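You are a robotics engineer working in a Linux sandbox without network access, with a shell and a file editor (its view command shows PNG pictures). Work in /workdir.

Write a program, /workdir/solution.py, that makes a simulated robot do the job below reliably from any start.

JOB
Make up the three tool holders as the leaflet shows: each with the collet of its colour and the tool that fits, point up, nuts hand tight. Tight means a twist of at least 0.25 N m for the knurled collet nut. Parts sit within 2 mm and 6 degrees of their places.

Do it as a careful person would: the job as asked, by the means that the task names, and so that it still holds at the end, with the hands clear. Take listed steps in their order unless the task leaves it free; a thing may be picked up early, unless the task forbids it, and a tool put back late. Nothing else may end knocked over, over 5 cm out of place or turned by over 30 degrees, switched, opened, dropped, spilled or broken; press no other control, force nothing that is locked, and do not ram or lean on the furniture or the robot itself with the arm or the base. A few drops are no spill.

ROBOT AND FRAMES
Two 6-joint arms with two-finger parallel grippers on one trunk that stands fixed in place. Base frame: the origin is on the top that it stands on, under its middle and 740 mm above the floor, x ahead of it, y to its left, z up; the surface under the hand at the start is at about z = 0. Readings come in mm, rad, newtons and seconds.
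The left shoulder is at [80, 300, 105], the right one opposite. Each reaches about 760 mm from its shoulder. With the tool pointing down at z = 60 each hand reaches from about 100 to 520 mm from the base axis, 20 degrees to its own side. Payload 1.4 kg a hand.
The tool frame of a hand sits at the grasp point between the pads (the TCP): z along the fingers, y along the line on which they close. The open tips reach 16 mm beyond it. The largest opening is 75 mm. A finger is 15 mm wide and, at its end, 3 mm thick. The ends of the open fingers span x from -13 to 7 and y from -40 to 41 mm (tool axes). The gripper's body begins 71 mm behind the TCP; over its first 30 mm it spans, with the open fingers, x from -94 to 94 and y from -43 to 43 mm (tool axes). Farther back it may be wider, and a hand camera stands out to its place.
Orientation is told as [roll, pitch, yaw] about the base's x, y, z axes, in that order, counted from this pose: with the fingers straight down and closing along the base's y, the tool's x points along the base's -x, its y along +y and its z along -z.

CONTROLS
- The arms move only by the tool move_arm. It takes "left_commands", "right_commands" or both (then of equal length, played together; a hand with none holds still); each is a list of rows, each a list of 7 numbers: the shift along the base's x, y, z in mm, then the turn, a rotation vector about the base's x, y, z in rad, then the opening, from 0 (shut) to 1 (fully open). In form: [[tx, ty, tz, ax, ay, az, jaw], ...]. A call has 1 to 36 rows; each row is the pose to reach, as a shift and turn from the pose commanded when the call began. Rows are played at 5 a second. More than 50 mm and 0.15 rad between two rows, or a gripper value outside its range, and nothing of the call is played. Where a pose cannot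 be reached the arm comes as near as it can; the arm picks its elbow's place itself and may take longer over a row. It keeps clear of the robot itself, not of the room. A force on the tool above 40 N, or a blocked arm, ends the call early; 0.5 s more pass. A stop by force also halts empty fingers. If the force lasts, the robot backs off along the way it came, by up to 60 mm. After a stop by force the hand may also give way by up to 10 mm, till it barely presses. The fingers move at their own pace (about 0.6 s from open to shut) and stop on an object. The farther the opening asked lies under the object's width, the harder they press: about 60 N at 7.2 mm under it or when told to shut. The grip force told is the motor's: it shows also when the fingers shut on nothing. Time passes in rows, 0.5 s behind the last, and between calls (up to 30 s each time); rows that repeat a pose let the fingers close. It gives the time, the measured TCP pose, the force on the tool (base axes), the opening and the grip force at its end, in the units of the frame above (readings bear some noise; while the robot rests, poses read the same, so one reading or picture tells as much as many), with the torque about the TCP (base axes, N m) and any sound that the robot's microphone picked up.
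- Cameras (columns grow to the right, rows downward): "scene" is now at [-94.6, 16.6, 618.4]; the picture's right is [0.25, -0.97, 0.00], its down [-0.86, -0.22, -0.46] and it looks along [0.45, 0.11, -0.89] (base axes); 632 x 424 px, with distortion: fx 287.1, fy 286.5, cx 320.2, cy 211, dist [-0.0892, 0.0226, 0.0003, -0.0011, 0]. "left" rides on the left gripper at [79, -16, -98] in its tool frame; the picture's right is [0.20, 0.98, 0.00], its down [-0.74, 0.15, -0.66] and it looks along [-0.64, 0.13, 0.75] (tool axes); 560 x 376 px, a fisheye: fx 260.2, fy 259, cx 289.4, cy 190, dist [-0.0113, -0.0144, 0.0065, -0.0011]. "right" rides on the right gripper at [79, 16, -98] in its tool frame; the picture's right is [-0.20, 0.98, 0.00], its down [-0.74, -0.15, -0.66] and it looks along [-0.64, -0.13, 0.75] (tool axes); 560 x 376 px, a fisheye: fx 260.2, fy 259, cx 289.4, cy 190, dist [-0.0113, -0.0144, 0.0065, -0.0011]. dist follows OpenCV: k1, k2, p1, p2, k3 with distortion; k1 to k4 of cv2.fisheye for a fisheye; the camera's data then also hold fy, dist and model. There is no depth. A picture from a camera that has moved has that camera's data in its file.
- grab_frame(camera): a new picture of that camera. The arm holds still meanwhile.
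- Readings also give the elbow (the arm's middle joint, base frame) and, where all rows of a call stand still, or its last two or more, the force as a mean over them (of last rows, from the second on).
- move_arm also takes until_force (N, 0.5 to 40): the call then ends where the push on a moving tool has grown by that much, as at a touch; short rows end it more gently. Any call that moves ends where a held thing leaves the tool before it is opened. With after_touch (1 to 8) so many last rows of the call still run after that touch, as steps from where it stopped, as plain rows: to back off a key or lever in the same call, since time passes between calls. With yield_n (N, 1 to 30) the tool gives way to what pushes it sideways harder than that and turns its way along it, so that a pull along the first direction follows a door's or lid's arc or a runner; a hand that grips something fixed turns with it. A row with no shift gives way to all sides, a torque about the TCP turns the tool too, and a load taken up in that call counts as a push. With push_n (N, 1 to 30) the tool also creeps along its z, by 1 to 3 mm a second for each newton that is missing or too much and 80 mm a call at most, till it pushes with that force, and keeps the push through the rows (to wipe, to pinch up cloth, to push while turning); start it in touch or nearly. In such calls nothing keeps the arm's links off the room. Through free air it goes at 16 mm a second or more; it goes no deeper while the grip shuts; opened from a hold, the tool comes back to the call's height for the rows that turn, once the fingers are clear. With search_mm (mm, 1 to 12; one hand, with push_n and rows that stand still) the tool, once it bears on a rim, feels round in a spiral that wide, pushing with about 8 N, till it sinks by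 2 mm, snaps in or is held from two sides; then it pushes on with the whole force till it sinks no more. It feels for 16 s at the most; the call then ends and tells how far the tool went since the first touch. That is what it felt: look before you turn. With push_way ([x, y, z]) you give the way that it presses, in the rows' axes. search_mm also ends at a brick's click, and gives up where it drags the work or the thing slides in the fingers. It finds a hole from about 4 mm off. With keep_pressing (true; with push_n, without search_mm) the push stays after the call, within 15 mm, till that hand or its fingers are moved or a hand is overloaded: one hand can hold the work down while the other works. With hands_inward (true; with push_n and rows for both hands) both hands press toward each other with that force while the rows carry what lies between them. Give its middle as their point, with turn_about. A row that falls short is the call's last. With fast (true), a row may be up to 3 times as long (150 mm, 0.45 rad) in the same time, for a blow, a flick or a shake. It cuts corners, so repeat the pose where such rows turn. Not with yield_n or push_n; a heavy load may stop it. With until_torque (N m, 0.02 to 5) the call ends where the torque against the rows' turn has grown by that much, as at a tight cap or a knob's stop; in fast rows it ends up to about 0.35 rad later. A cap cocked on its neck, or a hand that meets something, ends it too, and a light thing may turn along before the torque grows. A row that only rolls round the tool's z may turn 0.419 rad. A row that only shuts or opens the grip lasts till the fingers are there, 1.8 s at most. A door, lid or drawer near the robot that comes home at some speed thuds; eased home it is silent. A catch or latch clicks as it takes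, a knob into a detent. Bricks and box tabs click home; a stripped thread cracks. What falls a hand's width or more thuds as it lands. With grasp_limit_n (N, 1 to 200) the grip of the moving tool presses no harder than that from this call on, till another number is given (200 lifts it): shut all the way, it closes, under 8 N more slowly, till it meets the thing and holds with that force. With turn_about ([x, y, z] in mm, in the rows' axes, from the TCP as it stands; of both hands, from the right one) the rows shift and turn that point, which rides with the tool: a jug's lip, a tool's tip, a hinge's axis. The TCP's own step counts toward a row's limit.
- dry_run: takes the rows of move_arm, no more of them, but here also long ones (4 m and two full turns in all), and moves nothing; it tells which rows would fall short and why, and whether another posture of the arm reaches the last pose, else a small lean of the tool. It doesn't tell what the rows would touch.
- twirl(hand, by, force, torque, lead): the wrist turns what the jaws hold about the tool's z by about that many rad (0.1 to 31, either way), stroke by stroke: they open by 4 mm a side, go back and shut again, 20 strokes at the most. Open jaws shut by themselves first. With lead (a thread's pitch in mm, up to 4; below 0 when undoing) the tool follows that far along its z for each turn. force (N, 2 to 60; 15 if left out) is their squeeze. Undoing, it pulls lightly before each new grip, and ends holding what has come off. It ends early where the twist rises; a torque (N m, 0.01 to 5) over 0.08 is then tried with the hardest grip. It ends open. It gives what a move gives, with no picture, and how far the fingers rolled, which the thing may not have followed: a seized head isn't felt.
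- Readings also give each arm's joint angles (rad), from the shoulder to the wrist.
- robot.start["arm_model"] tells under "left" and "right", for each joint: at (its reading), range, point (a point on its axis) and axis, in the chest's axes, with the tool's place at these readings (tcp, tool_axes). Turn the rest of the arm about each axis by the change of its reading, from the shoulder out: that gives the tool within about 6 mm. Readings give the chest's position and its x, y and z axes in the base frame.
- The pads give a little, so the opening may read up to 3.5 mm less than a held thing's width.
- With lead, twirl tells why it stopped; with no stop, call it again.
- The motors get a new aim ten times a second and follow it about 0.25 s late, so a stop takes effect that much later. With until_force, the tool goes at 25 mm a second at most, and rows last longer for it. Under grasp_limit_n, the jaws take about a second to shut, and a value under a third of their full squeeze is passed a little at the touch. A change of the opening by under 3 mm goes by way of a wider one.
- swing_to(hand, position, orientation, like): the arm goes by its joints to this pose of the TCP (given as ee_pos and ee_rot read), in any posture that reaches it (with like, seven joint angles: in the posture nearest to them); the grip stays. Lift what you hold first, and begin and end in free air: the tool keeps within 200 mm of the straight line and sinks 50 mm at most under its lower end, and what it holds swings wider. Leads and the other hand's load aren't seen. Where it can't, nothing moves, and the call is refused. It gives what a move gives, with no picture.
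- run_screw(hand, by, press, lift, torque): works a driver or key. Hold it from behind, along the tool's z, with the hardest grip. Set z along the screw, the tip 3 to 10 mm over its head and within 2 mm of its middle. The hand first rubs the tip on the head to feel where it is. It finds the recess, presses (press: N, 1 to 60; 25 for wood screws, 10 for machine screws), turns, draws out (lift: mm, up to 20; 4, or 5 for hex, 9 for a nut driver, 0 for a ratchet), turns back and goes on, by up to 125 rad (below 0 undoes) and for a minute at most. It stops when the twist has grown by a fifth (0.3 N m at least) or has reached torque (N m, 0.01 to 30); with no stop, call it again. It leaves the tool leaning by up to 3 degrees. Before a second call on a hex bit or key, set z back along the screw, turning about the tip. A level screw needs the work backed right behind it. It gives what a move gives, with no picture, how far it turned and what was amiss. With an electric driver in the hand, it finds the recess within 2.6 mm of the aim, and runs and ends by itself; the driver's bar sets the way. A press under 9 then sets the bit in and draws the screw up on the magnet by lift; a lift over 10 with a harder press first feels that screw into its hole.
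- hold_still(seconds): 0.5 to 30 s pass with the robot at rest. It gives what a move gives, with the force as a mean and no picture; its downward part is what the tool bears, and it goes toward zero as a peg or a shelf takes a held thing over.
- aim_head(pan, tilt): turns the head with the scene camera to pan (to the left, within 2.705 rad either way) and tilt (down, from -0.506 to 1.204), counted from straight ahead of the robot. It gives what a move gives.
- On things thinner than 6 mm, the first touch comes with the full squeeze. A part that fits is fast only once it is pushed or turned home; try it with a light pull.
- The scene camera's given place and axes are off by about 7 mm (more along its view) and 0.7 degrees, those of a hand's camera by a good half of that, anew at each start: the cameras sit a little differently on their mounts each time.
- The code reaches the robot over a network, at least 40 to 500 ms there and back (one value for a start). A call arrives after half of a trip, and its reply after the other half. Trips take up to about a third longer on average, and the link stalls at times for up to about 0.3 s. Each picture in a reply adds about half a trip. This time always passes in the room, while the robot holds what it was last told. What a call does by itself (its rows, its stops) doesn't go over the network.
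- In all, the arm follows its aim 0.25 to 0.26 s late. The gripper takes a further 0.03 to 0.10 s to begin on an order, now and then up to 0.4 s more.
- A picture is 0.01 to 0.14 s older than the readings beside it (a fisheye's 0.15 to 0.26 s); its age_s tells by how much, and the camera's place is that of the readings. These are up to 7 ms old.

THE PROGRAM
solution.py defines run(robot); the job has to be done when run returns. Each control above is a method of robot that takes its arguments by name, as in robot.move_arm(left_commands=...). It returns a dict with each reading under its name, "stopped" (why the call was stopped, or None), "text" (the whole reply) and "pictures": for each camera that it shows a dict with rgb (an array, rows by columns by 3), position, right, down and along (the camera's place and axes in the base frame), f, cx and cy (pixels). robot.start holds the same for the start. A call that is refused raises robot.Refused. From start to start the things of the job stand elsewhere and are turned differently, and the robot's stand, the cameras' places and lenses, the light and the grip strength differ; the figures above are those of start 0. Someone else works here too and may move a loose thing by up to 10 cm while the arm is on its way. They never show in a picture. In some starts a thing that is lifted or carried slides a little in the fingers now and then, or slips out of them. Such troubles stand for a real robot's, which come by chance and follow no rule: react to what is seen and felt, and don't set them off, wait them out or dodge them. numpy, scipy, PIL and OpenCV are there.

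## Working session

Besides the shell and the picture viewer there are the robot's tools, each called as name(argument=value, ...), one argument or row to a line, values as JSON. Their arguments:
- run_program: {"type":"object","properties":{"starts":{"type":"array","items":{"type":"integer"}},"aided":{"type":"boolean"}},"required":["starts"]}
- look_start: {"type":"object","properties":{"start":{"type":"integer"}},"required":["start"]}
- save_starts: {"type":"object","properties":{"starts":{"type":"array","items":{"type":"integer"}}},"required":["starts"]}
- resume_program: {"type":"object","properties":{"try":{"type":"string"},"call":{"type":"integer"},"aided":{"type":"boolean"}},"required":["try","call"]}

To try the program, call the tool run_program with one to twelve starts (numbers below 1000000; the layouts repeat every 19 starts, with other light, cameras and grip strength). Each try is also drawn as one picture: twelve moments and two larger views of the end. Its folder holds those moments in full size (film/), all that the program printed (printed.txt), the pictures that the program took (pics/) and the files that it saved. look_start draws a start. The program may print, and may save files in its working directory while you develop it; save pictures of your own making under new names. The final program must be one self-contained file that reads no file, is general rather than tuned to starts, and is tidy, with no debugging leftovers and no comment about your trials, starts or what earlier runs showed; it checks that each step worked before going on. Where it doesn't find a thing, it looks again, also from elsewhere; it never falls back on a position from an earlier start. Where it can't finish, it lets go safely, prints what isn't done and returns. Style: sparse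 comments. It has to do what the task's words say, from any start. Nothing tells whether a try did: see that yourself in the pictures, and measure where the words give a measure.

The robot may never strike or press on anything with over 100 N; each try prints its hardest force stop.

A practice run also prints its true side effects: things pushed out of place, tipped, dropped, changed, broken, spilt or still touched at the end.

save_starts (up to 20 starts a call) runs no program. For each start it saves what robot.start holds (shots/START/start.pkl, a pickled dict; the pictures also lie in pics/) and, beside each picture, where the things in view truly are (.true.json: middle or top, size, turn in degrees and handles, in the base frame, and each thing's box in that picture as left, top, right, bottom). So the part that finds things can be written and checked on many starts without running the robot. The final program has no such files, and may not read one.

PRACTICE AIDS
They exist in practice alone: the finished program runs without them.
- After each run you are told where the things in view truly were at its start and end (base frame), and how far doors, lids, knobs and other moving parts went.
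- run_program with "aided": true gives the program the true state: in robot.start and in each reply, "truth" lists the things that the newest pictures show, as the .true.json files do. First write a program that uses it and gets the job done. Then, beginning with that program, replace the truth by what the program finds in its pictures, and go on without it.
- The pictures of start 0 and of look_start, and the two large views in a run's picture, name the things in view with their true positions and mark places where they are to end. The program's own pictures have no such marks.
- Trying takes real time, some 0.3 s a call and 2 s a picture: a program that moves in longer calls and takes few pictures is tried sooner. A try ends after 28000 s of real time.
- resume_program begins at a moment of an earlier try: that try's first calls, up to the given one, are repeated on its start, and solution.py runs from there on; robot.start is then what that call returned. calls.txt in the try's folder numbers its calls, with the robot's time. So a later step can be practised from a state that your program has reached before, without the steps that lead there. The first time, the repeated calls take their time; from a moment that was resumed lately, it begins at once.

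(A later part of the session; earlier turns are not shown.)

```bash
cd /workdir; cat src/f_scene.py
```

```text
class Thing:
    def __init__(self, name, shape, pose=None):
        self.name, self.shape, self.pose, self.merit = name, shape, pose, 0.

    @property
    def guesses(self):
        """Where it was last seen, if at all, set level on the bench."""
        return [self.pose.moved(-self.pose.p * UP, swing(self.pose.z, UP))] if self.pose else []


class Part(Thing):
    """A collet, tool or nut. `holder` is set while it sits on one, `slot` while it stands in the tool block."""

    def __init__(self, kind, colour=None):
        shape = NUT if kind == 'nut' else (COLLETS if kind == 'collet' else TOOLS)[colour]
        super().__init__(kind if colour is None else f'{kind} for the {colour} holder', shape)
        self.kind, self.colour, self.width = kind, colour, np.ceil(2 * shape.radius)
        self.tint = colour if kind == 'collet' else dict(red='yellow', blue='steel').get(colour, 'dark')
        self.waist = UP * dict(collet=28, tool=shape.height / 2, nut=10)[kind]
        self.tilts = dict(collet=(0, 1.44, np.pi), tool=(0, np.pi / 2), nut=(0, np.pi / 2, np.pi))[kind]
        self.holder = self.slot = self.last = None
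        self.turned, self.sure, self.eyes, self.traces = 0., 0., [], []

    def lose(self):
        self.last, self.pose, self.holder, self.turned = self.pose or self.last, None, None, 0.

    @property
    def place(self):
        return self.pose(self.waist)

    def resting(self, place, axis=UP, tilt=None):
        """Its pose with the waist over a place that it stands or lies on, pointing about that way."""
        tilt = tilt or min(self.tilts, key=lambda tilt: abs(tilt - angle(axis, UP)))
        R = rot(UP * np.arctan2(axis[1], axis[0]) * (0 < tilt < np.pi)) @ rot((0, tilt, 0))
        return Pose(place - R @ self.waist * (1, 1, 0) - UP * (self.shape.profile @ R[2, ::2]).min(), R)

    @property
    def level(self):
        return Pose(self.pose.p, self.resting(self.pose.p, self.pose.z).R)

    @property
    def guesses(self):
        poses = [self.resting(self.place * (1, 1, 0) + z * UP, self.pose.z) for z in LEVELS if self.pose]
        return sorted(poses, key=lambda pose: norm(pose.p - self.pose.p))[:1]

    def update(self, pic, pose):
        """Takes a pose seen in a picture. Which end of a tool is its point is judged from all its pictures."""
        if self.kind == 'tool':
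            sure = fluting(pic, self, pose) + (self.sure * self.pose.z @ pose.z if self.pose else 0)
            pose, self.sure = pose.moved(turn=UP * np.pi * (sure < 0), about=pose(self.waist)), abs(sure)
        self.pose = pose

    def span(self, hold):
        return self.shape.height if abs(hold.z[1]) > .7 else self.width

    def opening(self, hold):
        return self.span(hold) + (13 if self.pose.z[2] > .5 else 10)

    def freedoms(self, pose, shift, rise=2.):
        return on_bench(shift, shift * norm(pose.z[:2]) / self.shape.height, rise)


class Sighting:
    """A shape fitted to a picture, from a first pose and within the given freedoms (6 by n)."""

    def __init__(self, pic, shape, pose, freedoms, others=(), pivot=None):
        eye, view = pic.pose.p, pic.pose.inv()
        placed = lambda x: pose.moved(*(freedoms @ x).reshape(2, 3), pivot)
        others = [t for t in others if norm(np.cross(unit(pose.p - eye), t.pose(UP * t.shape.height / 2) - eye))
                  < t.shape.radius + t.shape.height / 2 + shape.radius + shape.height]

        def outline(x):
            edges = shape.edges(placed(x), eye)
            for thing in others:
                edges = edges[~thing.shape.hides(thing.pose, eye, edges.X, .3)]
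            return edges.placed(placed(x).inv())

        self.fit = best_fit(pic, lambda x: view @ placed(x), outline, freedoms.shape[1])
        self.pose, self.score = placed(self.fit.x), self.fit.score


def on_bench(shift, turn=0., rise=2.):
    return np.diag([shift, shift, rise, .004, .004, turn])


def silhouette(pic, pose, pieces):
    mask = np.zeros_like(pic.free)
    for piece in pieces:
        X = pic.pose.local(pose(piece))
        if (X[:, 2] > 5).any():
            fill(mask, pic.lens(X[X[:, 2] > 5]))
    return mask


def painted(pic, part, pose):
    """The pixels that have a part's colour. A collet's cone and an upright steel shank only mirror the bench."""
    pieces, bare = part.shape.pieces(), 3 * (part.kind == 'collet') + 2 * (part.tint == 'steel' and pose.z[2] > .5)
    before = pieces[:bare] if pose.local(pic.pose.p)[2] < part.waist[2] else []
    return silhouette(pic, pose, pieces[bare:]) > silhouette(pic, pose, before)


def paint(pic, part, pose, clear):
    """How well a part's colour fills its outline, and how much of it shows just outside."""
    inside = painted(pic, part, pose)
    width = int(np.sqrt(inside.sum()) / 10) + 1
    around = grown(inside, 2 * width + 1) & ~grown(inside, width) & clear
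    tint, area = pic.tints[part.tint], max((inside & clear).sum() + 3, .6 * inside.sum())
    return tint[inside & clear].sum() / area, tint[around].sum() / (around.sum() + 3)


def fluting(pic, tool, pose):
    """From -1 to 1: how much rougher a tool at that pose looks near its point than near its other end."""
    across = unit(np.cross(pose.z, pose.p - pic.pose.p)) * tool.shape.radius * np.c_[[-.5, 0, .5]]
    lines = [pose(UP * np.arange(z, z + 17, 2)[:, None, None]) + across for z in (4, tool.shape.height - 20)]
    shank, point = (np.median(np.abs(np.diff(sample(pic.tone, pic.project(X)), axis=0)).mean((1, 2))) for X in lines)
    return (point - shank) / (point + shank + .1) * pic.shows(pic.project(lines)).mean() ** 2


def backing(tool, pose):
    """Above zero if the earlier pictures of a lost tool have its colour at that pose, below zero if not."""
    X = pose(UP * np.linspace(48 if pose.z[2] > .5 else 4, tool.shape.height - 3, 10)[:, None])
    votes = [sample(trace, pic.project(X), cv2.INTER_NEAREST) for pic, trace in tool.traces[:-1]
             if norm(pic.pose.p - pose.p) < 330]
    return np.sum(votes) / (np.count_nonzero(votes) + 5)


def peaks(score, floor, apart, most):
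    score, found = score.copy(), []
    while len(found) < most and score.max() > floor:
        i, j = np.unravel_index(score.argmax(), score.shape)
        found.append((i, j))
        score[max(i - apart, 0):i + apart + 1, max(j - apart, 0):j + apart + 1] = floor
    return found


def standing_out(layer, known, inner, outer):
    """Mean of a top view under one stencil less its mean under another, where it is known."""
    spread = lambda image, k: cv2.filter2D(image.astype(np.float32), -1, k.astype(np.float32), borderType=0)
    means = [spread(layer * known, k) / (spread(known, k) + .12 * k.sum()) for k in (inner, outer)]
    return 1.12 * (means[0] - means[1])


class Scene:
    """What is known of the bench."""

    CENTRE, HALF = (310, 0), (400, 850)
    LEAST_MERIT = dict(collet=.95, tool=.85, nut=1.15)

    def __init__(self, arms):
        self.arms, self.fixture = arms, None
        self.fixed = [Thing('post', POST_FOOT, Pose()), Thing('post', POST, Pose(R=rot((0, -.44, 0))))]
        self.feet = {arm: Thing('arm', ARM_FOOT, Pose(arm.base * (1, 1, 0))) for arm in arms}
        self.fixed += [Thing('arm plate', ARM_PLATE, foot.pose) for foot in self.feet.values()]
        self.holders, self.ghosts = {}, []
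        self.leaflet = Thing('leaflet', LEAFLET)
        self.tool_block, self.collet_block = Thing('tool block', TOOL_BLOCK), Thing('collet block', COLLET_BLOCK)
        self.collets, self.tools = ({c: Part(kind, c) for c in COLOURS} for kind in ('collet', 'tool'))
        self.nuts = [Part('nut') for _ in COLOURS]

    @property
    def parts(self):
        return [*self.collets.values(), *self.tools.values(), *self.nuts]

    def things(self, *but):
        everything = [*self.fixed, *self.feet.values(), *self.holders.values(), self.leaflet, self.tool_block,
                      self.collet_block, *self.parts]
        return [t for t in everything if t.pose is not None and t not in but]

    def clear_of(self, pic, things):
        mask = np.zeros_like(pic.free)
        for thing in things:
            mask |= silhouette(pic, thing.pose, thing.shape.pieces())
        return (pic.free > 0) & ~grown(mask, 2)

    def hide_arms(self, pic, arms):
        for arm in arms:
            X, r = arm.body(arm.q, arm.gap)
            X = pic.pose.local(X)
            ahead = X[:, 2] > .3 * norm(X)
            X, r = X[ahead], r[ahead] + np.where(r[ahead] < 50, 6 if arm.views else 22, 9)
            sizes = norm(pic.lens(X + r[:, None] * unit(np.cross(X, UP))) - pic.lens(X))
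            for (u, v), size in zip(pic.lens(X), sizes):
                cv2.circle(pic.free, (int(u), int(v)), int(size) + 1, 0, -1)

    def spots(self, pic, tint, radius, heights, clear, centre, half):
        """Places where something round of that colour seems to be."""
        step = max(2., radius / 7)
        places = grid(centre, half, step)
        pixels = [pic.project(places + UP * z) for z in heights]
        seen = [sample(clear.astype(np.uint8), uv, cv2.INTER_NEAREST) > 0 for uv in pixels]
        layer = np.min([np.where(s, sample(pic.tints[tint], uv), 1) for s, uv in zip(seen, pixels)], 0)
        n = int(1.6 * radius / step) + 1
        r = norm(grid((0, 0), n * step, step))
        score = standing_out(layer, np.any(seen, 0), r < radius, (r > radius + 3) & (r < n * step))
        return [places[ij] for ij in peaks(score, .25, int(1.5 * radius / step), 10)]

    def slabs(self, pic, height, inner, outer, angles, clear, centre, half, most):
        """Poses at which a pale patch matches stencils, given as (x from, x to, half length)."""
        places = grid(centre, half, 5)
        uv = pic.project(places + UP * height)
        layer, known = sample(pic.tints['pale'], uv), sample(clear.astype(np.uint8), uv, cv2.INTER_NEAREST)
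        cells, scores = grid((0, 0), 5 * (int(np.hypot(outer[0], outer[2]) / 5) + 1), 5), []
        for a in angles:
            x, y, _ = np.moveaxis(cells @ rot(UP * a), -1, 0)
            within = [(x > x0) & (x < x1) & (np.abs(y) < h) for x0, x1, h in (inner, outer)]
            scores.append(standing_out(layer, known, within[0], within[1] & ~within[0]))
        best = np.argmax(scores, 0)
        return [Pose(places[ij], rot(UP * angles[best[ij]])) for ij in peaks(np.max(scores, 0), .4, 10, most)]

    def find_fixture(self, pic):
        bands = [self.spots(pic, c, 10, (70,), pic.free > 0, self.CENTRE, self.HALF) for c in COLOURS]
        bands = [(p + 14 * unit((p - pic.pose.p) * (1, 1, 0)), i) for i, spots in enumerate(bands) for p in spots]
        guesses = []
        for (a, i), (b, j) in combinations(bands, 2):
            apart, turn = norm(a - b), np.arctan((b - a)[0] / ((a - b)[1] + 1e-9))
            middles = [a, b] if abs(apart - 100) < 16 else [(a + b) / 2] if abs(apart - 200) < 18 else []
            guesses += [Pose(middle, rot(UP * turn)) for middle in middles if i != j]
        given, best = pic.pose, 100
        for guess in guesses:
            placed = lambda x: guess.moved(x[:3] * 8, UP * x[3] * .03)
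            fit = best_fit(pic, lambda x: given.inv() @ placed(x),
                           lambda x: fixture_edges(Pose(), placed(x).local(given.p)), 4)
            ring = Edges.circle(70 * UP, 16.5, 3).X
            ring = ring[ring[:, 0] < -8]
            seen = np.array([[sample(pic.tints[c], pic.project(pose(ring))).mean() for c in COLOURS]
                             for pose in holder_poses(placed(fit.x))])
            order = max(permutations(range(3)), key=lambda order: seen[range(3), order].sum())
            if fit.score > .58 and fit.count > best and np.median(seen[range(3), order]) > .25:
                best, found, colours = fit.count, placed(fit.x), [COLOURS[i] for i in order]
        if best == 100:
            return False
        self.fixture = Pose(found.p * (1, 1, 0), found.R)
        poses = holder_poses(self.fixture)
        self.holders = {c: Thing(f'{c} holder', HOLDER, pose) for c, pose in zip(colours, poses)}
        self.fixed += [Thing('plate', PLATE, self.fixture)] + [Thing('lug', LUG, p @ Pose((34, 0, 0))) for p in poses]
        return True

    def register(self, pic, doubt):
        """Corrects a picture's pose by the fixture; gives the result's covariance if it worked."""
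        guess, wide = pic.pose, np.sqrt(np.trace(doubt[3:, 3:]))
        others = [t for t in self.things() if isinstance(t, Part) or t is self.tool_block]
        root = 1.5 * np.linalg.cholesky(doubt)
        camera = lambda x: guess.moved(*(root @ x).reshape(2, 3))

        def outline(x):
            eye = camera(x).p
            edges = fixture_edges(self.fixture, eye)
            for thing in others:
                edges = edges[~thing.shape.hides(thing.pose, eye, edges.X, 1)]
            return edges

        effort = (4, (7, 6, 5, 4, 3, 2, 1.5, 1.5)) if wide > .03 else (1, (4, 3, 2, 1.5, 1.5))
        fit = best_fit(pic, lambda x: camera(x).inv(), outline, 6, *effort)
        pic.fit = fit  #D
        if fit.score > .45 and fit.count > 80:
            pic.pose = camera(fit.x)
            return root @ np.linalg.inv(fit.info / 4 + .05 * np.eye(6)) @ root.T

    def find_leaflet(self, pic):
        guesses = self.slabs(pic, 0, (0, 25, 210), (-25, 25, 235), np.arange(-1.2, 1.2, .05), pic.free > 0,
                             self.CENTRE, self.HALF, 3)
        leaflet = self.leaflet
        fits = [Sighting(pic, LEAFLET, g, on_bench(15, .04, 4)) for g in guesses + leaflet.guesses]
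        fits = [f for f in fits if f.score > .5 and f.fit.count > max(40, .8 * leaflet.merit)]
        if fits:
            best = max(fits, key=lambda f: f.fit.count)
            leaflet.pose, leaflet.merit = best.pose, max(leaflet.merit, best.fit.count)

    def slot_tints(self, pic, block):
        """For each slot of a tool block at that pose, how much it looks like each tool."""
        seen = []
        for slot in TOOL_SLOTS:
            uv = pic.project(block(slot + UP * np.arange(28., 62, 2)[:, None]))
            seen.append([(sample(pic.tints[t.tint], uv) * pic.shows(uv)).mean() for t in self.tools.values()])
        return np.array(seen)

    def find_blocks(self, pic, centre=CENTRE, half=HALF):
        others = self.things(self.tool_block, self.collet_block, *self.tools.values())
        clear = self.clear_of(pic, [t for t in others if not isinstance(t, Part)])
        guesses = self.slabs(pic, 18, (-28, 28, 85), (-48, 48, 107), np.arange(-1.55, 1.6, .1), clear, centre, half, 4)
        known = self.tool_block.guesses + self.collet_block.guesses
        fits = [Sighting(pic, shape, guess, on_bench(8, .06), others)
                for guess in known + guesses for shape in (TOOL_BLOCK, COLLET_BLOCK) if self.in_reach(guess.p)]
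        full, empty = (sorted((f for f in some if min(f.fit.share(0), f.fit.share(1)) > .45 and f.fit.count > 30),
                              key=lambda f: -f.fit.count) for some in (fits[::2], fits[1::2]))
        empty = [f for f in empty if f.fit.share(2) > .6]
        if empty:
            self.collet_block.pose = empty[0].pose
        full = [f for f in full if all(norm(f.pose.p - g.p) > 50 for g in self.collet_block.guesses)]
        return any(self.set_tool_block(pic, f.pose) for f in full)

    def set_tool_block(self, pic, pose):
        """Takes a new pose for the tool block, unless it is far from the old one and the tools don't show in it."""
        before, seen = self.tool_block.pose, self.slot_tints(pic, pose)
        if before and pose.R[:, 0] @ before.R[:, 0] < 0:
            pose, seen = pose.moved(turn=UP * np.pi), seen[::-1]
        jump = norm(pose(TOOL_SLOTS) - before(TOOL_SLOTS)).max() if before else np.inf
        slots = [tool.slot for tool in self.tools.values()]
        if before is None or jump > 130 and None not in slots:
            slots = max(permutations(range(3)), key=lambda order: seen[order, range(3)] @ (2, 1, .2))
        elif jump > 130:
            return False
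        if jump > 20 and any(seen[slot, i] < .3 for i, slot in enumerate(slots[:2]) if slot is not None):
            return False
        self.tool_block.pose = pose
        for tool, slot in zip(self.tools.values(), slots):
            if slot is not None:
                tool.slot, tool.pose = slot, Pose(pose(TOOL_SLOTS[slot]))
        return True

    def find_in_slots(self, pic, tool):
        """Looks whether a lost tool has dropped into a slot right under it."""
        for slot, place in enumerate(self.tool_block.pose(TOOL_SLOTS)):
            if norm((place - tool.last.p)[:2]) < 50 and all(other.slot != slot for other in self.in_block):
                seen = Sighting(pic, tool.shape, Pose(place), on_bench(.4, rise=.05), self.things())
                if seen.score > (.33 if tool.tint == 'steel' else .5) and seen.fit.count > 12:
                    tool.slot, tool.pose = slot, seen.pose

    @property
    def in_block(self):
        return [tool for tool in self.tools.values() if tool.slot is not None]

    def in_reach(self, place):
        return place[0] > -20 and 80 < min(norm(place - foot.pose.p) for foot in self.feet.values()) < 640

    def ground(self, place):
        """Height of what a part would rest on there."""
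        return max([0] + [t.shape.height for t in self.things() if t.shape in (PLATE, COLLET_BLOCK, TOOL_BLOCK)
                          and t.shape.distance(t.pose, [place * (1, 1, 0) + 6 * UP])[0] < 0])

    def sift(self, pic, block):
        """A block is as grey as steel: over it, only what is bluer or darker than its top counts as steel."""
        log, pieces, steel = np.log(pic.rgb + 8), block.shape.pieces(), pic.tints['steel']
        over = grown(silhouette(pic, block.pose, pieces), 6)
        top = ~grown(silhouette(pic, block.pose, [p[p[:, 2] > 0] for p in pieces]) * pic.free == 0, 3)
        odd = log - np.median(log[top], 0) if top.any() else 0 * log
        darker = top * ramp(odd.mean(2), -.08, -.18) * ramp(odd.mean(2), -.75, -.55)
        bluer = steel * ramp(odd[..., 2] - odd[..., 0], .04, .1)
        steel[over] = cv2.medianBlur(np.maximum(darker, bluer).astype(np.float32), 5)[over]

    def fallen(self, pic, part, clear):
        """Poses in which a part, whichever way up, could explain a patch of its colour."""
        _, _, stats, middles = cv2.connectedComponentsWithStats(np.uint8((pic.tints[part.tint] > .5) & clear))
        places = pic.on_plane(middles, 12)
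        usual = dict(collet=350, tool=.8 * part.width * part.shape.height, nut=1300)[part.kind]
        odd = np.abs(np.log(stats[:, cv2.CC_STAT_AREA] * (norm(places - pic.pose.p) / pic.f[0]) ** 2 / usual))
        near = lambda place: norm((place - part.last.p)[:2]) < 170 if part.kind == 'tool' else self.in_reach(place)
        for uv in [middles[i] for i in np.argsort(odd) if odd[i] < 1.6 and near(places[i])][:5]:
            poses = []
            for axis, z in product([UP, -UP, *map(heading, SPINS[:15] if part.kind == 'tool' else SPINS[::2])], LEVELS):
                under = lambda uv: pic.on_plane(uv, part.resting(z * UP, axis)(part.waist)[2]) * (1, 1, 0) + z * UP
                if self.ground(under(uv)) == z:
                    pixels = np.argwhere(painted(pic, part, part.resting(under(uv), axis)))[:, ::-1]
                    poses.append(part.resting(under(2 * uv - np.r_[pixels, [uv]].mean(0)), axis))
            fills = np.array([np.subtract(*paint(pic, part, pose, clear)) for pose in poses])
            yield from (poses[i] for i in np.argsort(-fills)[:10] if fills[i] > max(.25, .6 * fills.max()))

    def sightings(self, pic, parts, centre=CENTRE, half=HALF):
        """Where loose parts of one shape show, the best first."""
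        part, others = parts[0], self.things(*parts)
        astray = any(p.last and (pic.fisheye or not p.pose) for p in parts)
        clear = bare = self.clear_of(pic, others)
        if part.tint in COLOURS:
            clear = self.clear_of(pic, [t for t in others if t.shape is HOLDER or getattr(t, 'tint', '') == part.tint])
        elif astray:
            blocks = [block for block in (self.tool_block, self.collet_block) if block.pose]
            clear = self.clear_of(pic, self.things(*parts, *blocks))
            for block in blocks if part.tint == 'steel' else ():
                self.sift(pic, block)
        guesses = list(self.fallen(pic, part, clear)) if astray else []
        if part.kind == 'tool':
            part.traces.append((pic, np.float32(grown(pic.tints[part.tint] > .5, 4) - .7) * clear))
        else:
            radius, heights = (20, (3, 19)) if part.kind == 'nut' else (12, (27, 32))
            guesses += [part.resting(place, axis) for axis in (UP, -UP)[:1 + (astray and part.kind == 'nut')]
                        for place in self.spots(pic, part.tint, radius, heights, clear, centre, half)]
        guesses += [g for p in parts for g in p.guesses if all(norm(g.p - other.p) > 5 for other in guesses)]
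        found = []
        for guess, shift in product((g for g in guesses if self.in_reach(g.p)), (5,) if pic.fisheye else (1.5, 5)):
            seen = Sighting(pic, part.shape, guess, part.freedoms(guess, shift), others, guess(part.waist))
            seen.place, fill = seen.pose(part.waist), np.subtract(*paint(pic, part, seen.pose, clear))
            uv = pic.project(Edges.circle(seen.place * (1, 1, 0), 45, 6).X)
            bench = sample(pic.tints['bench'], uv)[sample(bare.astype(np.uint8), uv, cv2.INTER_NEAREST) > 0]
            room = min(t.shape.distance(t.pose, [seen.pose(10 * UP) + 3 * UP])[0] for t in others)
            doubts = sum(pic.apart(seen.place, p) < 20 for p in self.ghosts)
            backed = backing(part, seen.pose) if part.kind == 'tool' else 0
            seen.merit = seen.score + fill + backed - doubts * (.1 if pic.fisheye else .3)
            seen.why = np.array([seen.score, fill, bench.sum() / (len(bench) + 1), room, seen.fit.count])  #D
            LOG is None and TRIED.append(seen)  #D
            borne = self.ground(seen.place) or bench.sum() > .3 * len(bench) + 1
            likely = min(seen.score, fill) + backed / 2 > .35 and seen.merit > self.LEAST_MERIT[part.kind]
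            if likely and borne and room > 2:
                found.append(seen)
        found.sort(key=lambda seen: -seen.merit)
        return [s for i, s in enumerate(found) if all(pic.apart(s.place, t.place) > 20 for t in found[:i])]

    def free_places(self, part, near):
        """Open places on the bench, the best first."""
        places = grid(near, 240, 20)
        points = places.reshape(-1, 3)
        room = np.min([t.shape.distance(t.pose, points + 10 * UP) for t in self.things(part)], 0)
        merit = np.where((room > 45) & (points[:, 0] > 90), np.minimum(room, 90) - .25 * norm(points - near), -999)
        return [places[ij] for ij in peaks(merit.reshape(places.shape[:2]), -999, 3, 8)]

    def doubt(self, part):
        """Forgets where a part is, and trusts later sightings at that place less."""
        self.ghosts.append(part.place)
        part.lose()

    def loose(self, parts):
        return [p for p in parts if p.holder is None and all(p is not arm.held for arm in self.arms)]

    def notice(self, pic, centre=CENTRE, half=HALF):
        """Updates the places of the loose things from a picture, and gives the parts that it shows."""
        shown = []
        if self.find_blocks(pic, centre, half):
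            for tool in self.tools.values():
                if pic.fisheye and tool.last and not tool.pose:
                    self.find_in_slots(pic, tool)
            shown = self.in_block
        for group in [*([part] for part in self.parts if part.kind != 'nut' and part.slot is None), self.nuts]:
            loose = [part for part in self.loose(group) if part.kind != 'tool' or part.last and pic.fisheye]
            found = self.sightings(pic, loose, centre, half)[:len(loose)] if loose else []
            apart = np.array([[norm(s.place - p.place) if p.pose else 150 for s in found] for p in loose])
            for i, j in zip(*linear_sum_assignment(np.sqrt(apart))) if found else ():
                part, seen = loose[i], found[j]
                if apart[i, j] < 30 and angle(part.pose.z, seen.pose.z) > .05 and not pic.fisheye:
                    continue
                if apart[i, j] <= 150 or seen.merit > part.merit:
                    part.update(pic, seen.pose)
                    part.merit = seen.merit
                    shown.append(part)
        return shown
```

```bash
cd /workdir; cat src/h_rig.py src/i_job.py
```

```text
class Rig:
    """The robot at its bench: looks, and moves one arm at a time through free space."""

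    HEAD_DOUBT = np.diag([5, 5, 10, .009, .009, .009]) ** 2

    def __init__(self, robot):
        self.robot = robot
        self.arms = [Arm(robot, name) for name in HANDS]
        self.scene = Scene(self.arms)

    def other(self, arm):
        return self.arms[arm is self.arms[0]]

    def look(self, arm):
        """Takes a picture by hand; where it shows the fixture, the arm learns where it really is."""
        trim, arm.trim = arm.trim, Pose()
        pic = arm.picture()
        self.scene.hide_arms(pic, [self.other(arm)])
        play, doubt = arm.camera_doubt(arm.q)
        covariance = self.scene.register(pic, play + doubt)
        if covariance is None:
            arm.trim, pic.pose = trim, trim @ pic.pose
        else:
            arm.learn(lambda error: np.r_[pic.pose.to(arm.real(arm.q, error) @ arm.mount(error))], play + covariance)
            arm.trim = pic.pose @ (arm.tool @ arm.mount()).inv()
            arm.views += 1
        pic.anchored = covariance is not None
        return pic

    def glance(self, data=None):
        """Brings the scene up to date from the head's camera."""
        scene, pic = self.scene, Picture(data or self.robot.grab_frame(camera='scene')['pictures']['scene'])
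        scene.hide_arms(pic, self.arms)
        if scene.fixture or scene.find_fixture(pic):
            scene.register(pic, self.HEAD_DOUBT)
            scene.find_leaflet(pic)
            scene.notice(pic)
        return pic

    def travel(self, arm, q, gap=None):
        self.park(self.other(arm))
        self.drive(arm, q, gap)

    def drive(self, arm, q, gap=None):
        room = Room(self.scene, arm, max(gap or 0, arm.gap))
        path = room.route(arm.joints(arm.aim), q, 25 if arm.views else 45)
        arm.trim, arm.lead = Pose(), arm.FRICTION.copy()
        arm.play(arm.paced(path, 28 if arm.held else 38) + [q], gap)

    def park(self, arm):
        if norm(arm.rest - arm.q) > .15:
            self.drive(arm, arm.rest)

    def stand_back(self):
        for arm in self.arms:
            self.park(arm)

    def view(self, arm, point, dislike):
        room = Room(self.scene, arm, arm.OPENING)
        self.travel(arm, room.vantage(point, 210, dislike, 25 if arm.views else 45), arm.OPENING)
        return self.look(arm)

    def view_anew(self, arm, point, eyes):
        """Looks at a point from a place that is not yet in the list, and adds it."""
        pic = self.view(arm, point, lambda q, eye: sum(ramp(norm(eye - e), 150, 0) for e in eyes)
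                        + 2 * angle(eye - point, UP) ** 2)
        eyes.append(pic.pose.p)
        return pic

    def inspect(self, point, eyes):
        """Looks at a point with the nearer hand, and gives the parts that show."""
        for arm in sorted(self.arms, key=lambda arm: norm(arm.base - point)):
            with suppress(Trouble):
                return self.scene.notice(self.view_anew(arm, point, eyes))
        return []

    def calibrate(self, arm):
        """Looks at the fixture with the wrist bent in different ways."""
        nearest = min((h.pose.p for h in self.scene.holders.values()), key=lambda p: norm(p - arm.base))
        for wrist in ((0, 0, 0), (-.3, .5, 1.2), (-1.1, 0, 0), (-.3, -.5, -1.2), (-.5, 0, 0), (0, 0, .6), (0, 0, -.6)):
            if arm.views < 4:
                pic = self.view(arm, nearest + 60 * UP, lambda q, eye: norm((q[3:] - wrist) * (3, 2, 1)))
                if pic.anchored:
                    self.scene.notice(pic)
        if arm.views < 2:
            raise Trouble(f'the {arm.name} camera does not find the fixture')

    def survey(self):
        scene = self.scene
        self.glance(self.robot.start['pictures']['scene'])
        for pan, tilt in ((0, 1.), (-.4, .9), (.4, .9), (0, 1.2)):
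            if not (scene.fixture and scene.leaflet.pose):
                self.robot.aim_head(pan=pan, tilt=tilt)
                self.glance()
        if not scene.fixture:
            raise Trouble('the holders are not to be seen')
        self.robot.aim_head(pan=0, tilt=1.05)
        for arm in self.arms:
            self.calibrate(arm)
            arm.rest = stance(arm, 1.5 * arm.side, 370, 230, .55)
            self.park(arm)
        self.search(scene.tools['red'])

    def search(self, part):
        """Looks for a part from one place after another, beginning where it was last."""
        scene, eyes = self.scene, []
        places = [arm.base * (1, 1, 0) + r * heading(a * arm.side) for r, a in
                  ((160, .7), (330, .7), (240, 1.7), (300, -.2), (230, -1.1), (450, -.5), (480, .2))
                  for arm in self.arms[::-1]]
        places += [scene.fixture((x, y, 0)) for x in (110, -110) for y in (-100, 100)]
        if part.last:
            places = sorted([part.last.p * (1, 1, 0)] * 4 + places, key=lambda p: norm(p - part.last.p))
        self.stand_back()
        for place in places:
            self.glance()
            if part.pose is None:
                self.inspect(place + 15 * UP, eyes)
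            if part.pose:
                return
        raise DeadEnd(f'the {part.name} is nowhere to be seen')


class Target:
    """Where a part is to go: its pose there, from how far above it comes, and what it may touch."""

    def __init__(self, pose, rise=40., skip=()):
        self.pose, self.rise, self.skip = pose, rise, skip


class Job(Rig):
    NUDGES = [(sign * x, sign * y, 0) for x, y in ((0, 0), (.4, 0), (1.2, 0), (0, .8), (2.4, 0), (3.8, 0))
              for sign in (1, -1)]
    TWIST = .6

    def __init__(self, robot):
        super().__init__(robot)
        self.finished, self.troubles = set(), {}

    def stack(self, colour):
        return [self.scene.holders[colour], *(p for p in self.scene.parts if p.holder == colour)]

    def on(self, colour, kind):
        return next((p for p in self.scene.parts if (p.holder, p.kind) == (colour, kind)), None)

    def over(self, colour, height):
        return Pose(self.scene.holders[colour].pose.p + height * UP)

    def seat(self, kind, colour):
        stack = self.stack(colour)
        top = max(t.pose.p[2] + t.shape.height for t in stack)
        return Target(self.over(colour, SEATS[kind]), top + (26 if kind == 'tool' else 16) - SEATS[kind], stack)

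    def access(self, arm, part, hold, target):
        """The cost and the spin of the best way down to a target with that hold."""
        room = Room(self.scene, arm, part.opening(hold), [part, *target.skip])
        grasps = [hand_at(target.pose, spin, hold) for spin in SPINS]
        costs = [room.cost([g.moved(f * target.rise * UP) for f in (0, 1, .5)]) for g in grasps]
        waist, best = target.pose(UP * min(part.shape.height - 8, 28)), (np.inf, 0.)
        for cost, i in sorted(zip(costs, range(len(costs)))):
            if cost < best[0]:
                eyes = [grasps[i](arm.given_mount.p) + rise * UP for rise in (0, target.rise)]
                best = min(best, (cost + sum(room.hidden(waist, eye, 4) for eye in eyes), SPINS[i]))
        return best

    def plan(self, part, start, target):
        """The cost, arm, hold and spin of the best pick from which the part can go to the target."""
        best = np.inf, None, None, None
        for (hold, cost), arm in product(holds(part, start, target.pose), self.arms):
            if cost < best[0]:
                more, spin = self.access(arm, part, hold, Target(start))
                cost += more
            if cost < best[0]:
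                cost += self.access(arm, part, hold, target)[0]
            if cost < best[0]:
                best = cost, arm, hold, spin
        return best

    def stops(self, part, places):
        """Poses to set a part down in. One that is upside down is let go before it lies quite level."""
        tilt = 1.8 if part.pose.z[2] < -.5 else None
        lying = [part.resting(place, heading(a), tilt) for place in places for a in SPINS[::5]]
        return [part.resting(place) for place in places] + lying

    def choose(self, part, seat):
        """The best pick, and the free place on the bench to take the part to first if that is easier."""
        cost, *pick = self.plan(part, part.level, seat)
        stop, upright = None, part.pose.z[2] > .5
        for pose in self.stops(part, self.scene.free_places(part, (240, 0, 0))[:4]) if part.slot is None else ():
            if cost > (4 if part.kind == 'tool' else 1.5) and (pose.z[2] > .5 or not upright):
                first, *other = self.plan(part, part.level, Target(pose))
                settled = part.resting(pose(part.waist) * (1, 1, 0), pose.z)
                if first + 1 < cost and (both := first + 1 + self.plan(part, settled, seat)[0]) < cost:
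                    cost, pick, stop = both, other, Target(pose)
        return cost, pick, stop

    def fetch(self, part, seat):
        cost, pick, stop = self.choose(part, seat)
        if cost == np.inf:
            if part not in self.inspect(part.place, part.eyes):
                self.scene.doubt(part)
            raise Trouble('it is out of reach')
        LOG and print('PLAN', part.name, cost, pick[0].name, angle(pick[1].z, -UP), pick[2], part.pose.p, stop and stop.pose.p)  #D
        self.pick(part, *pick)
        if stop:
            self.set_down(pick[0], stop)

    def set_down(self, arm, target):
        part = arm.held
        spin = self.access(arm, part, arm.hold, target)[1]
        at = lambda rise: hand_at(target.pose.moved(rise * UP), spin, arm.hold)
        self.travel(arm, arm.solve(at(40)))
        self.regard(arm)
        arm.settle(at(7), 1.5, 8)
        arm.go(at(-4), 2, free=False)
        self.release(arm)
        part.pose = part.last = Pose(part.pose.p * (1, 1, 0) + target.pose.p * UP, target.pose.R)
        arm.go(at(40), 8, free=False)

    def measure(self, pic, part, shift):
        """Fits a part that rests somewhere near its known pose, and tells whether it shows there."""
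        scene, start, rise = self.scene, part.guesses[0], .5
        if part in scene.in_block:
            level, = scene.tool_block.guesses
            block = Sighting(pic, TOOL_BLOCK, level, on_bench(3, .03, .25), scene.things(scene.tool_block))
            if block.score > .4:
                scene.set_tool_block(pic, block.pose)
            start, shift, rise = part.pose, .5, .05
        seen = Sighting(pic, part.shape, start, part.freedoms(start, shift, rise), scene.things(part))
        LOG and print('measure', part.name, seen.score, seen.pose.p - start.p, LOG.off(part, seen.pose))  #D
        if seen.score > .3:
            part.pose = seen.pose
        return seen.score > .3 or part in scene.in_block and block.score > .4

    def pick(self, part, arm, hold, spin):
        scene, expected, gap = self.scene, part.pose, part.opening(hold)
        at = lambda rise: hand_at(part.level.moved(rise * UP), spin, hold)
        arm.shunned.append(at(0))
        self.travel(arm, arm.solve(at(40)), gap)
        if part not in scene.notice(self.look(arm), expected.p, 170):
            scene.doubt(part)
            raise Trouble('it is not where it was')
        arm.shunned.pop()
        shifted = norm(part.pose.p - expected.p) > 18 or angle(part.pose.z, expected.z) > .3
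        if shifted or Room(scene, arm, gap, [part]).cost([at(1), at(20)]) == np.inf:
            raise Trouble('it stands elsewhere')
        try:
            arm.settle(at(35), 1.5)
            arm.settle(at(4), 1.5, 8)
            if not self.measure(self.look(arm), part, 3):
                raise Trouble('it is not where it was')
            if part.place[2] < 9:  # so thin that the fingertips have to bear on the bench
                arm.settle(at(2), .7)
                arm.go(at(-2), 2, free=False)
            else:
                arm.settle(at(0), .7)
            part.traces.clear()
            arm.grip(0)
            if not arm.spans(part, hold):
                raise Trouble('the fingers did not close on it')
            self.measure(self.look(arm), part, 1.5)
        except Trouble:
            arm.shunned.append(at(0))
            arm.grip(gap)
            arm.go(arm.tool.moved(max(at(40).p[2] - arm.tool.p[2], 2) * UP), free=False)
            raise
        arm.held, arm.hold, part.slot = part, arm.tool.inv() @ part.pose @ Pose(R=rot(spin * UP)), None
        arm.go(arm.tool.moved(44 * UP), 5, free=False)
        self.regard(arm)

    def regard(self, arm):
        """Looks where the hand is and how the part sits in it. A tool's slide shows too faintly; it is felt."""
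        part, pic = arm.held, self.look(arm)
        pose, pad, side, none = arm.load, arm.tool(6 * UP), arm.tool.R[:, 1], np.zeros(3)
        ray = unit(pose.p - pic.pose.p)
        across = np.c_[np.r_[.4 * side, none], np.r_[.4 * np.cross(ray, side), none], np.r_[none, .01 * ray]]
        fitted = lambda guess: Sighting(pic, part.shape, guess, across, self.scene.things(part), pad)
        if part.kind == 'tool':
            pic.free &= self.scene.clear_of(pic, [t for colour in COLOURS for t in self.stack(colour)])
        best = fitted(pose)
        while part.kind != 'tool':
            guesses = [best.pose.moved(-by * best.pose.z) for by in range(-4, 21, 2)]
            guesses += [best.pose.moved(turn=by * side, about=best.pose(UP * part.waist))
                        for by in np.arange(-.8, .81, .1) if best.score < .4]
            other = max(map(fitted, guesses), key=lambda seen: seen.score)
            if other.score < best.score + .08:
                break
            best = other
        LOG and print('regard', best.score, (pose.inv() @ best.pose).p, 'SLID' * bool(norm(pose.p - best.pose.p) > 1.8), LOG.off(part, best.pose))  #D
        part.pose, arm.hold = best.pose, arm.tool.inv() @ best.pose

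    def touch(self, arm, height):
        """The held part bears on a face at that height: it has slid, or its distance from the camera was misjudged."""
        load, eye = arm.load, (arm.tool @ arm.mount()).p
        end = eye + (load.p - eye) * (height - eye[2]) / (load.p[2] - eye[2])
        if arm.held.kind == 'tool' and load.p[2] > height + 2 or angle(eye - load.p, UP) > 1.2:
            end = load((height - load.p[2]) * UP)
        gripped = load(load.local(arm.tool(6 * UP)) * UP)
        LOG and print('touch', end - load.p, 'SLID' * bool(load.p[2] > height + 2))  #D
        arm.hold = arm.tool.inv() @ load.moved(end - load.p, swing(load.z, gripped - end))

    def put(self, arm, colour):
        part, target = arm.held, self.seat(arm.held.kind, colour)
        try:
            self.insert(arm, colour, target)
            self.release(arm)
        except Trouble:
            if part.pose or norm((part.last.p - target.pose.p)[:2]) > 40:
                raise
            arm.grip(part.width + 13)  # it may have dropped into place
        part.pose, part.holder = target.pose, colour
        arm.go(self.above(arm, arm.tool), 8, free=False)

    def insert(self, arm, colour, target):
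        """Lowers the held part into its seat; where it catches on the rim, tries again a little to the side."""
        part = arm.held
        mouth, high = MOUTHS[part.kind], SEATS[part.kind] + target.rise
        within, entered, floor = dict(collet=(.8, 91, 81), tool=(.45, 101, 79), nut=(.6, 97, 90))[part.kind]
        cost, spin = self.access(arm, part, arm.hold, target)
        if cost == np.inf:
            self.put_away(arm)
            raise Trouble('the holder is out of reach with this hold')
        at = lambda height: hand_at(self.over(colour, height), spin, arm.hold)
        self.travel(arm, arm.solve(at(high)))
        self.regard(arm)
        arm.settle(at(high), 1.5)
        hover = mouth + (16 if part.kind == 'tool' else 3)
        try:
            for attempt, nudge in enumerate(self.NUDGES):
                aim = lambda height: at(height).moved(rot(spin * UP) @ nudge)
                astray = lambda: norm((arm.load.p - (aim(0) @ arm.hold).p)[:2])
                for _ in range(3):
                    arm.settle(aim(hover), within, 6)
                    self.regard(arm)
                    if astray() < 1.6 * within:
                        break
                LOG and print('hover', nudge, arm.load.p - self.over(colour, 0).p, arm.force)  #D
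                if part.kind != 'collet':
                    arm.lower(aim, hover, floor, 8)
                elif arm.lower(aim, hover, entered, 3, 4 + attempt / 2):  # pressed on the rim, it would swing
                    arm.lower(aim, entered, floor, 8)
                if arm.load.p[2] < entered and astray() < 7:
                    break
                if part.kind != 'nut' and arm.load.p[2] > mouth - 6 and astray() < 4:
                    self.touch(arm, mouth - .3)
                hover = mouth + 3
                arm.go(arm.tool.moved(UP * max(hover + 1 - arm.load.p[2], 2)), 4, free=False)
            else:
                raise DeadEnd('it does not go in')
        except Trouble:
            if arm.held:
                arm.go(arm.tool.moved(UP * max(high - arm.load.p[2], 2)), 6, free=False)
            raise

    def put_away(self, arm):
        """Sets down what the hand holds, on a free place nearby."""
        if arm.held:
            places = self.scene.free_places(arm.held, arm.tool.p * (1, 1, 0))
            targets = [Target(pose) for pose in self.stops(arm.held, places)]
            costs = [self.access(arm, arm.held, arm.hold, target)[0] - 2 * target.pose.z[2] for target in targets]
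            if min(costs) == np.inf:
                raise Trouble('there is no place to set it down')
            self.set_down(arm, targets[np.argmin(costs)])

    def release(self, arm):
        part, arm.held = arm.held, None
        arm.play([arm.q])
        arm.grip(part.span(arm.hold) + 13)

    def above(self, arm, pose):
        """A pose up and back from a grasp, as far as the arm allows."""
        ways = [pose.moved(rise * UP - back * pose.z) for rise, back in ((20, 25), (0, 40), (26, 0), (0, 25), (0, 10))]
        return next((way for way in ways if arm.slack(arm.solve(way)) > .025), ways[-1])

    def shows(self, pic, part):
        """How far above its supposed place a part on a holder shows; None if it is not there."""
        others = self.scene.things(part)
        seen = Sighting(pic, part.shape, part.pose, on_bench(.3, rise=3), others)
        if part.kind == 'tool':
            ring = Edges.circle(self.over(part.holder, MOUTHS['tool']).p, 8.5, 1).X
            behind = part.shape.hides(part.pose, pic.pose.p, ring, -1.5)
            tint = sample(pic.tints[part.holder], pic.project(ring))
            there = seen.score > .45 or tint[behind].sum() < .4 * tint[~behind].mean() * behind.sum()
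            LOG and print('ring', tint[behind].mean(), tint[~behind].mean())  #D
        else:
            there = seen.score > .35 and paint(pic, part, seen.pose, pic.free > 0)[0] > .3
        LOG and print('check', part.name, seen.score, paint(pic, part, seen.pose, pic.free > 0)[0], seen.pose.p - part.pose.p, LOG.off(part, seen.pose))  #D
        return seen.pose.p[2] - part.pose.p[2] if there and pic.anchored else None

    def check(self, part):
        """Makes sure that a part sits where it should, looking from other sides in case of doubt."""
        arm = min(self.arms, key=lambda arm: norm(arm.tool.p - part.place))
        eyes, heights = [(arm.tool @ arm.mount()).p], []
        for _ in range(3):
            pic = self.view_anew(arm, part.place, eyes) if heights else self.look(arm)
            heights.append(self.shows(pic, part))
            if heights[-1] is not None and abs(heights[-1]) < 2:
                return
        if heights.count(None) > 1:
            part.lose()
            raise Trouble('it is not on the holder')
        raise DeadEnd('it does not sit at its height')

    def strokes(self, nut):
        """The arm, hold and first and last spin of the longest easy stroke round a nut."""
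        best = 0, None
        for tilt, arm in product(TILTS, self.arms):
            hold, room = hold_of(nut, tilt), Room(self.scene, arm, nut.width + 14, self.stack(nut.holder))
            grasps = [hand_at(self.over(nut.holder, NUT_HOME - 3), spin, hold) for spin in SPINS]
            easy = np.array([room.cost([g, g.moved(35 * UP)]) < 1.6 for g in grasps] * 2)
            for i in np.flatnonzero(easy[1:len(SPINS) + 1] & ~easy[:len(SPINS)]):
                span = min(np.argmin(easy[i + 1:]) - 1, 20) * (SPINS[1] - SPINS[0])
                merit = min(span, 2.6) * (1 - .5 * abs(tilt)) * (1 - norm(nut.pose.p - arm.base) / 3000)
                middle, half = SPINS[(i + 1) % len(SPINS)] + span / 2, min(span, 2.8) / 2
                if merit > best[0]:
                    best = merit, (arm, hold, middle + half, middle - half)
        if best[1] is None:
            raise Trouble('there is no room to turn it')
        return best[1]

    def tighten(self, nut):
        colour, gap = nut.holder, nut.width + 14
        arm, hold, first, last = self.strokes(nut)
        LOG and print('strokes', arm.name, angle(hold.z, -UP), first, last)  #D
        middle = (first + last) / 2
        at = lambda spin, sunk=0: hand_at(nut.pose.moved(-sunk * UP), spin, hold)
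        spin = lambda: middle + rotvec(arm.tool.R @ at(middle).R.T)[2]
        twist = lambda: (arm.torque + np.cross(arm.tool.p - nut.pose.p, arm.force) / 1000)[2]

        def arc(end, step=.11, sunk=0):
            return [arm.solve(at(s, sunk)) for s in np.linspace(spin(), end, int(abs(end - spin()) / step) + 2)]

        def turn():
            """Runs the nut down briskly while there is thread left, and feels its way near the end."""
            before, left = spin(), (SEATS['nut'] - NUT_HOME) / THREAD_LEAD - .8 - nut.turned
            by, step, sunk, torque = (left, .11, 3, .6) if left > .3 else (.3, .04, 1, .3)
            if arm.follow(arc(max(last, before - by), step, sunk), free=False, until_torque=torque) or twist() > .25:
                for goal in spin() - .03 * np.arange(1, 8):
                    LOG and print('  twist', twist(), goal, spin(), arm.force)  #D
                    if twist() >= self.TWIST:
                        break
                    arm.play(arc(goal, sunk=1)[1:])
            nut.turned += before - spin()
            nut.pose = self.over(colour, max(NUT_HOME, SEATS['nut'] - nut.turned * THREAD_LEAD))
            LOG and print('  stroke', nut.turned, twist(), arm.force, (arm.tool @ hold).p - self.over(colour, 0).p)  #D

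        arm.shunned.append(at(middle))
        self.travel(arm, arm.solve(self.above(arm, at(middle))), gap)
        arm.shunned.pop()
        self.look(arm)
        arm.settle(self.above(arm, at(middle)), 2)
        arm.settle(at(middle), 1.5, 8)
        try:
            for _ in range(120):
                if not arm.spans(nut, hold) or spin() < last + .1:
                    arm.play([arm.q] * 2, gap)
                    arm.follow(arc(first))
                    arm.settle(at(first), 1.3)
                    arm.grip(0)
                    if not arm.spans(nut, hold):
                        raise Trouble('the fingers did not close on it')
                turn()
                if twist() >= self.TWIST:
                    break
            else:
                raise Trouble('it turns without getting tight')
            LOG and print('TIGHT', nut.turned, twist())  #D
        finally:
            arm.play([arm.q] * 2, gap)
            arm.follow(arc(middle))
            arm.go(self.above(arm, arm.tool), 8, free=False)
        nut.pose = self.over(colour, NUT_HOME)

    def share(self, parts, colour):
        """Which of several like parts a holder gets, so that all have short ways to go."""
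        parts = [p for p in parts if p.pose]
        colours = [colour] + [c for c in COLOURS if c != colour and not self.on(c, parts[0].kind)][:len(parts) - 1]
        ways = [[norm(p.pose.p - self.over(c, 0).p) ** 2 for p in parts] for c in colours]
        return parts[linear_sum_assignment(ways)[1][0]]

    def fit(self, kind, colour):
        """One attempt at getting a part of that kind onto a holder."""
        scene = self.scene
        if not any(arm.held for arm in self.arms) and not self.on(colour, kind):
            parts = scene.loose(dict(collet=[scene.collets[colour]], tool=[scene.tools[colour]], nut=scene.nuts)[kind])
            self.glance()
            if not any(part.pose for part in parts):
                self.search(parts[0])
            self.fetch(self.share(parts, colour), self.seat(kind, colour))
        for arm in self.arms:
            if arm.held:
                self.put(arm, colour)
        if part := self.on(colour, kind):
            self.check(part)
            if kind == 'nut':
                self.tighten(part)
                self.check(part)
            self.finished.add((kind, colour))

    def step(self, kind, colour):
        """Tries a step until it is done or has failed too often."""
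        for _ in range(10):
            try:
                self.fit(kind, colour)
            except Trouble as trouble:
                LOG and print('TROUBLE', kind, colour, trouble)  #D
                self.troubles[colour] = trouble
                if isinstance(trouble, DeadEnd):
                    break
            if (kind, colour) in self.finished:
                break
        for arm in self.arms:
            self.put_away(arm)

    def lacking(self, colour):
        return next((kind for kind in SEATS if (kind, colour) not in self.finished), None)

    def work(self):
        """Goes through the leaflet's steps, and a second time for whatever was left over."""
        for _, kind, colour in product(range(2), SEATS, COLOURS):
            if self.lacking(colour) == kind:
                self.scene.ghosts.clear()
                self.step(kind, colour)


def run(robot):
    job = Job(robot)
    try:
        job.survey()
        job.work()
    except Trouble as trouble:
        print(f'Stopped early: {trouble}.')
    for arm, action in product(job.arms, (job.put_away, job.park)):
        with suppress(Trouble):
            action(arm)
    for colour in filter(job.lacking, COLOURS):
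        print(f'Not done: the {colour} holder, from its {job.lacking(colour)} on '
              f'({job.troubles.get(colour, "not begun")}).')
```

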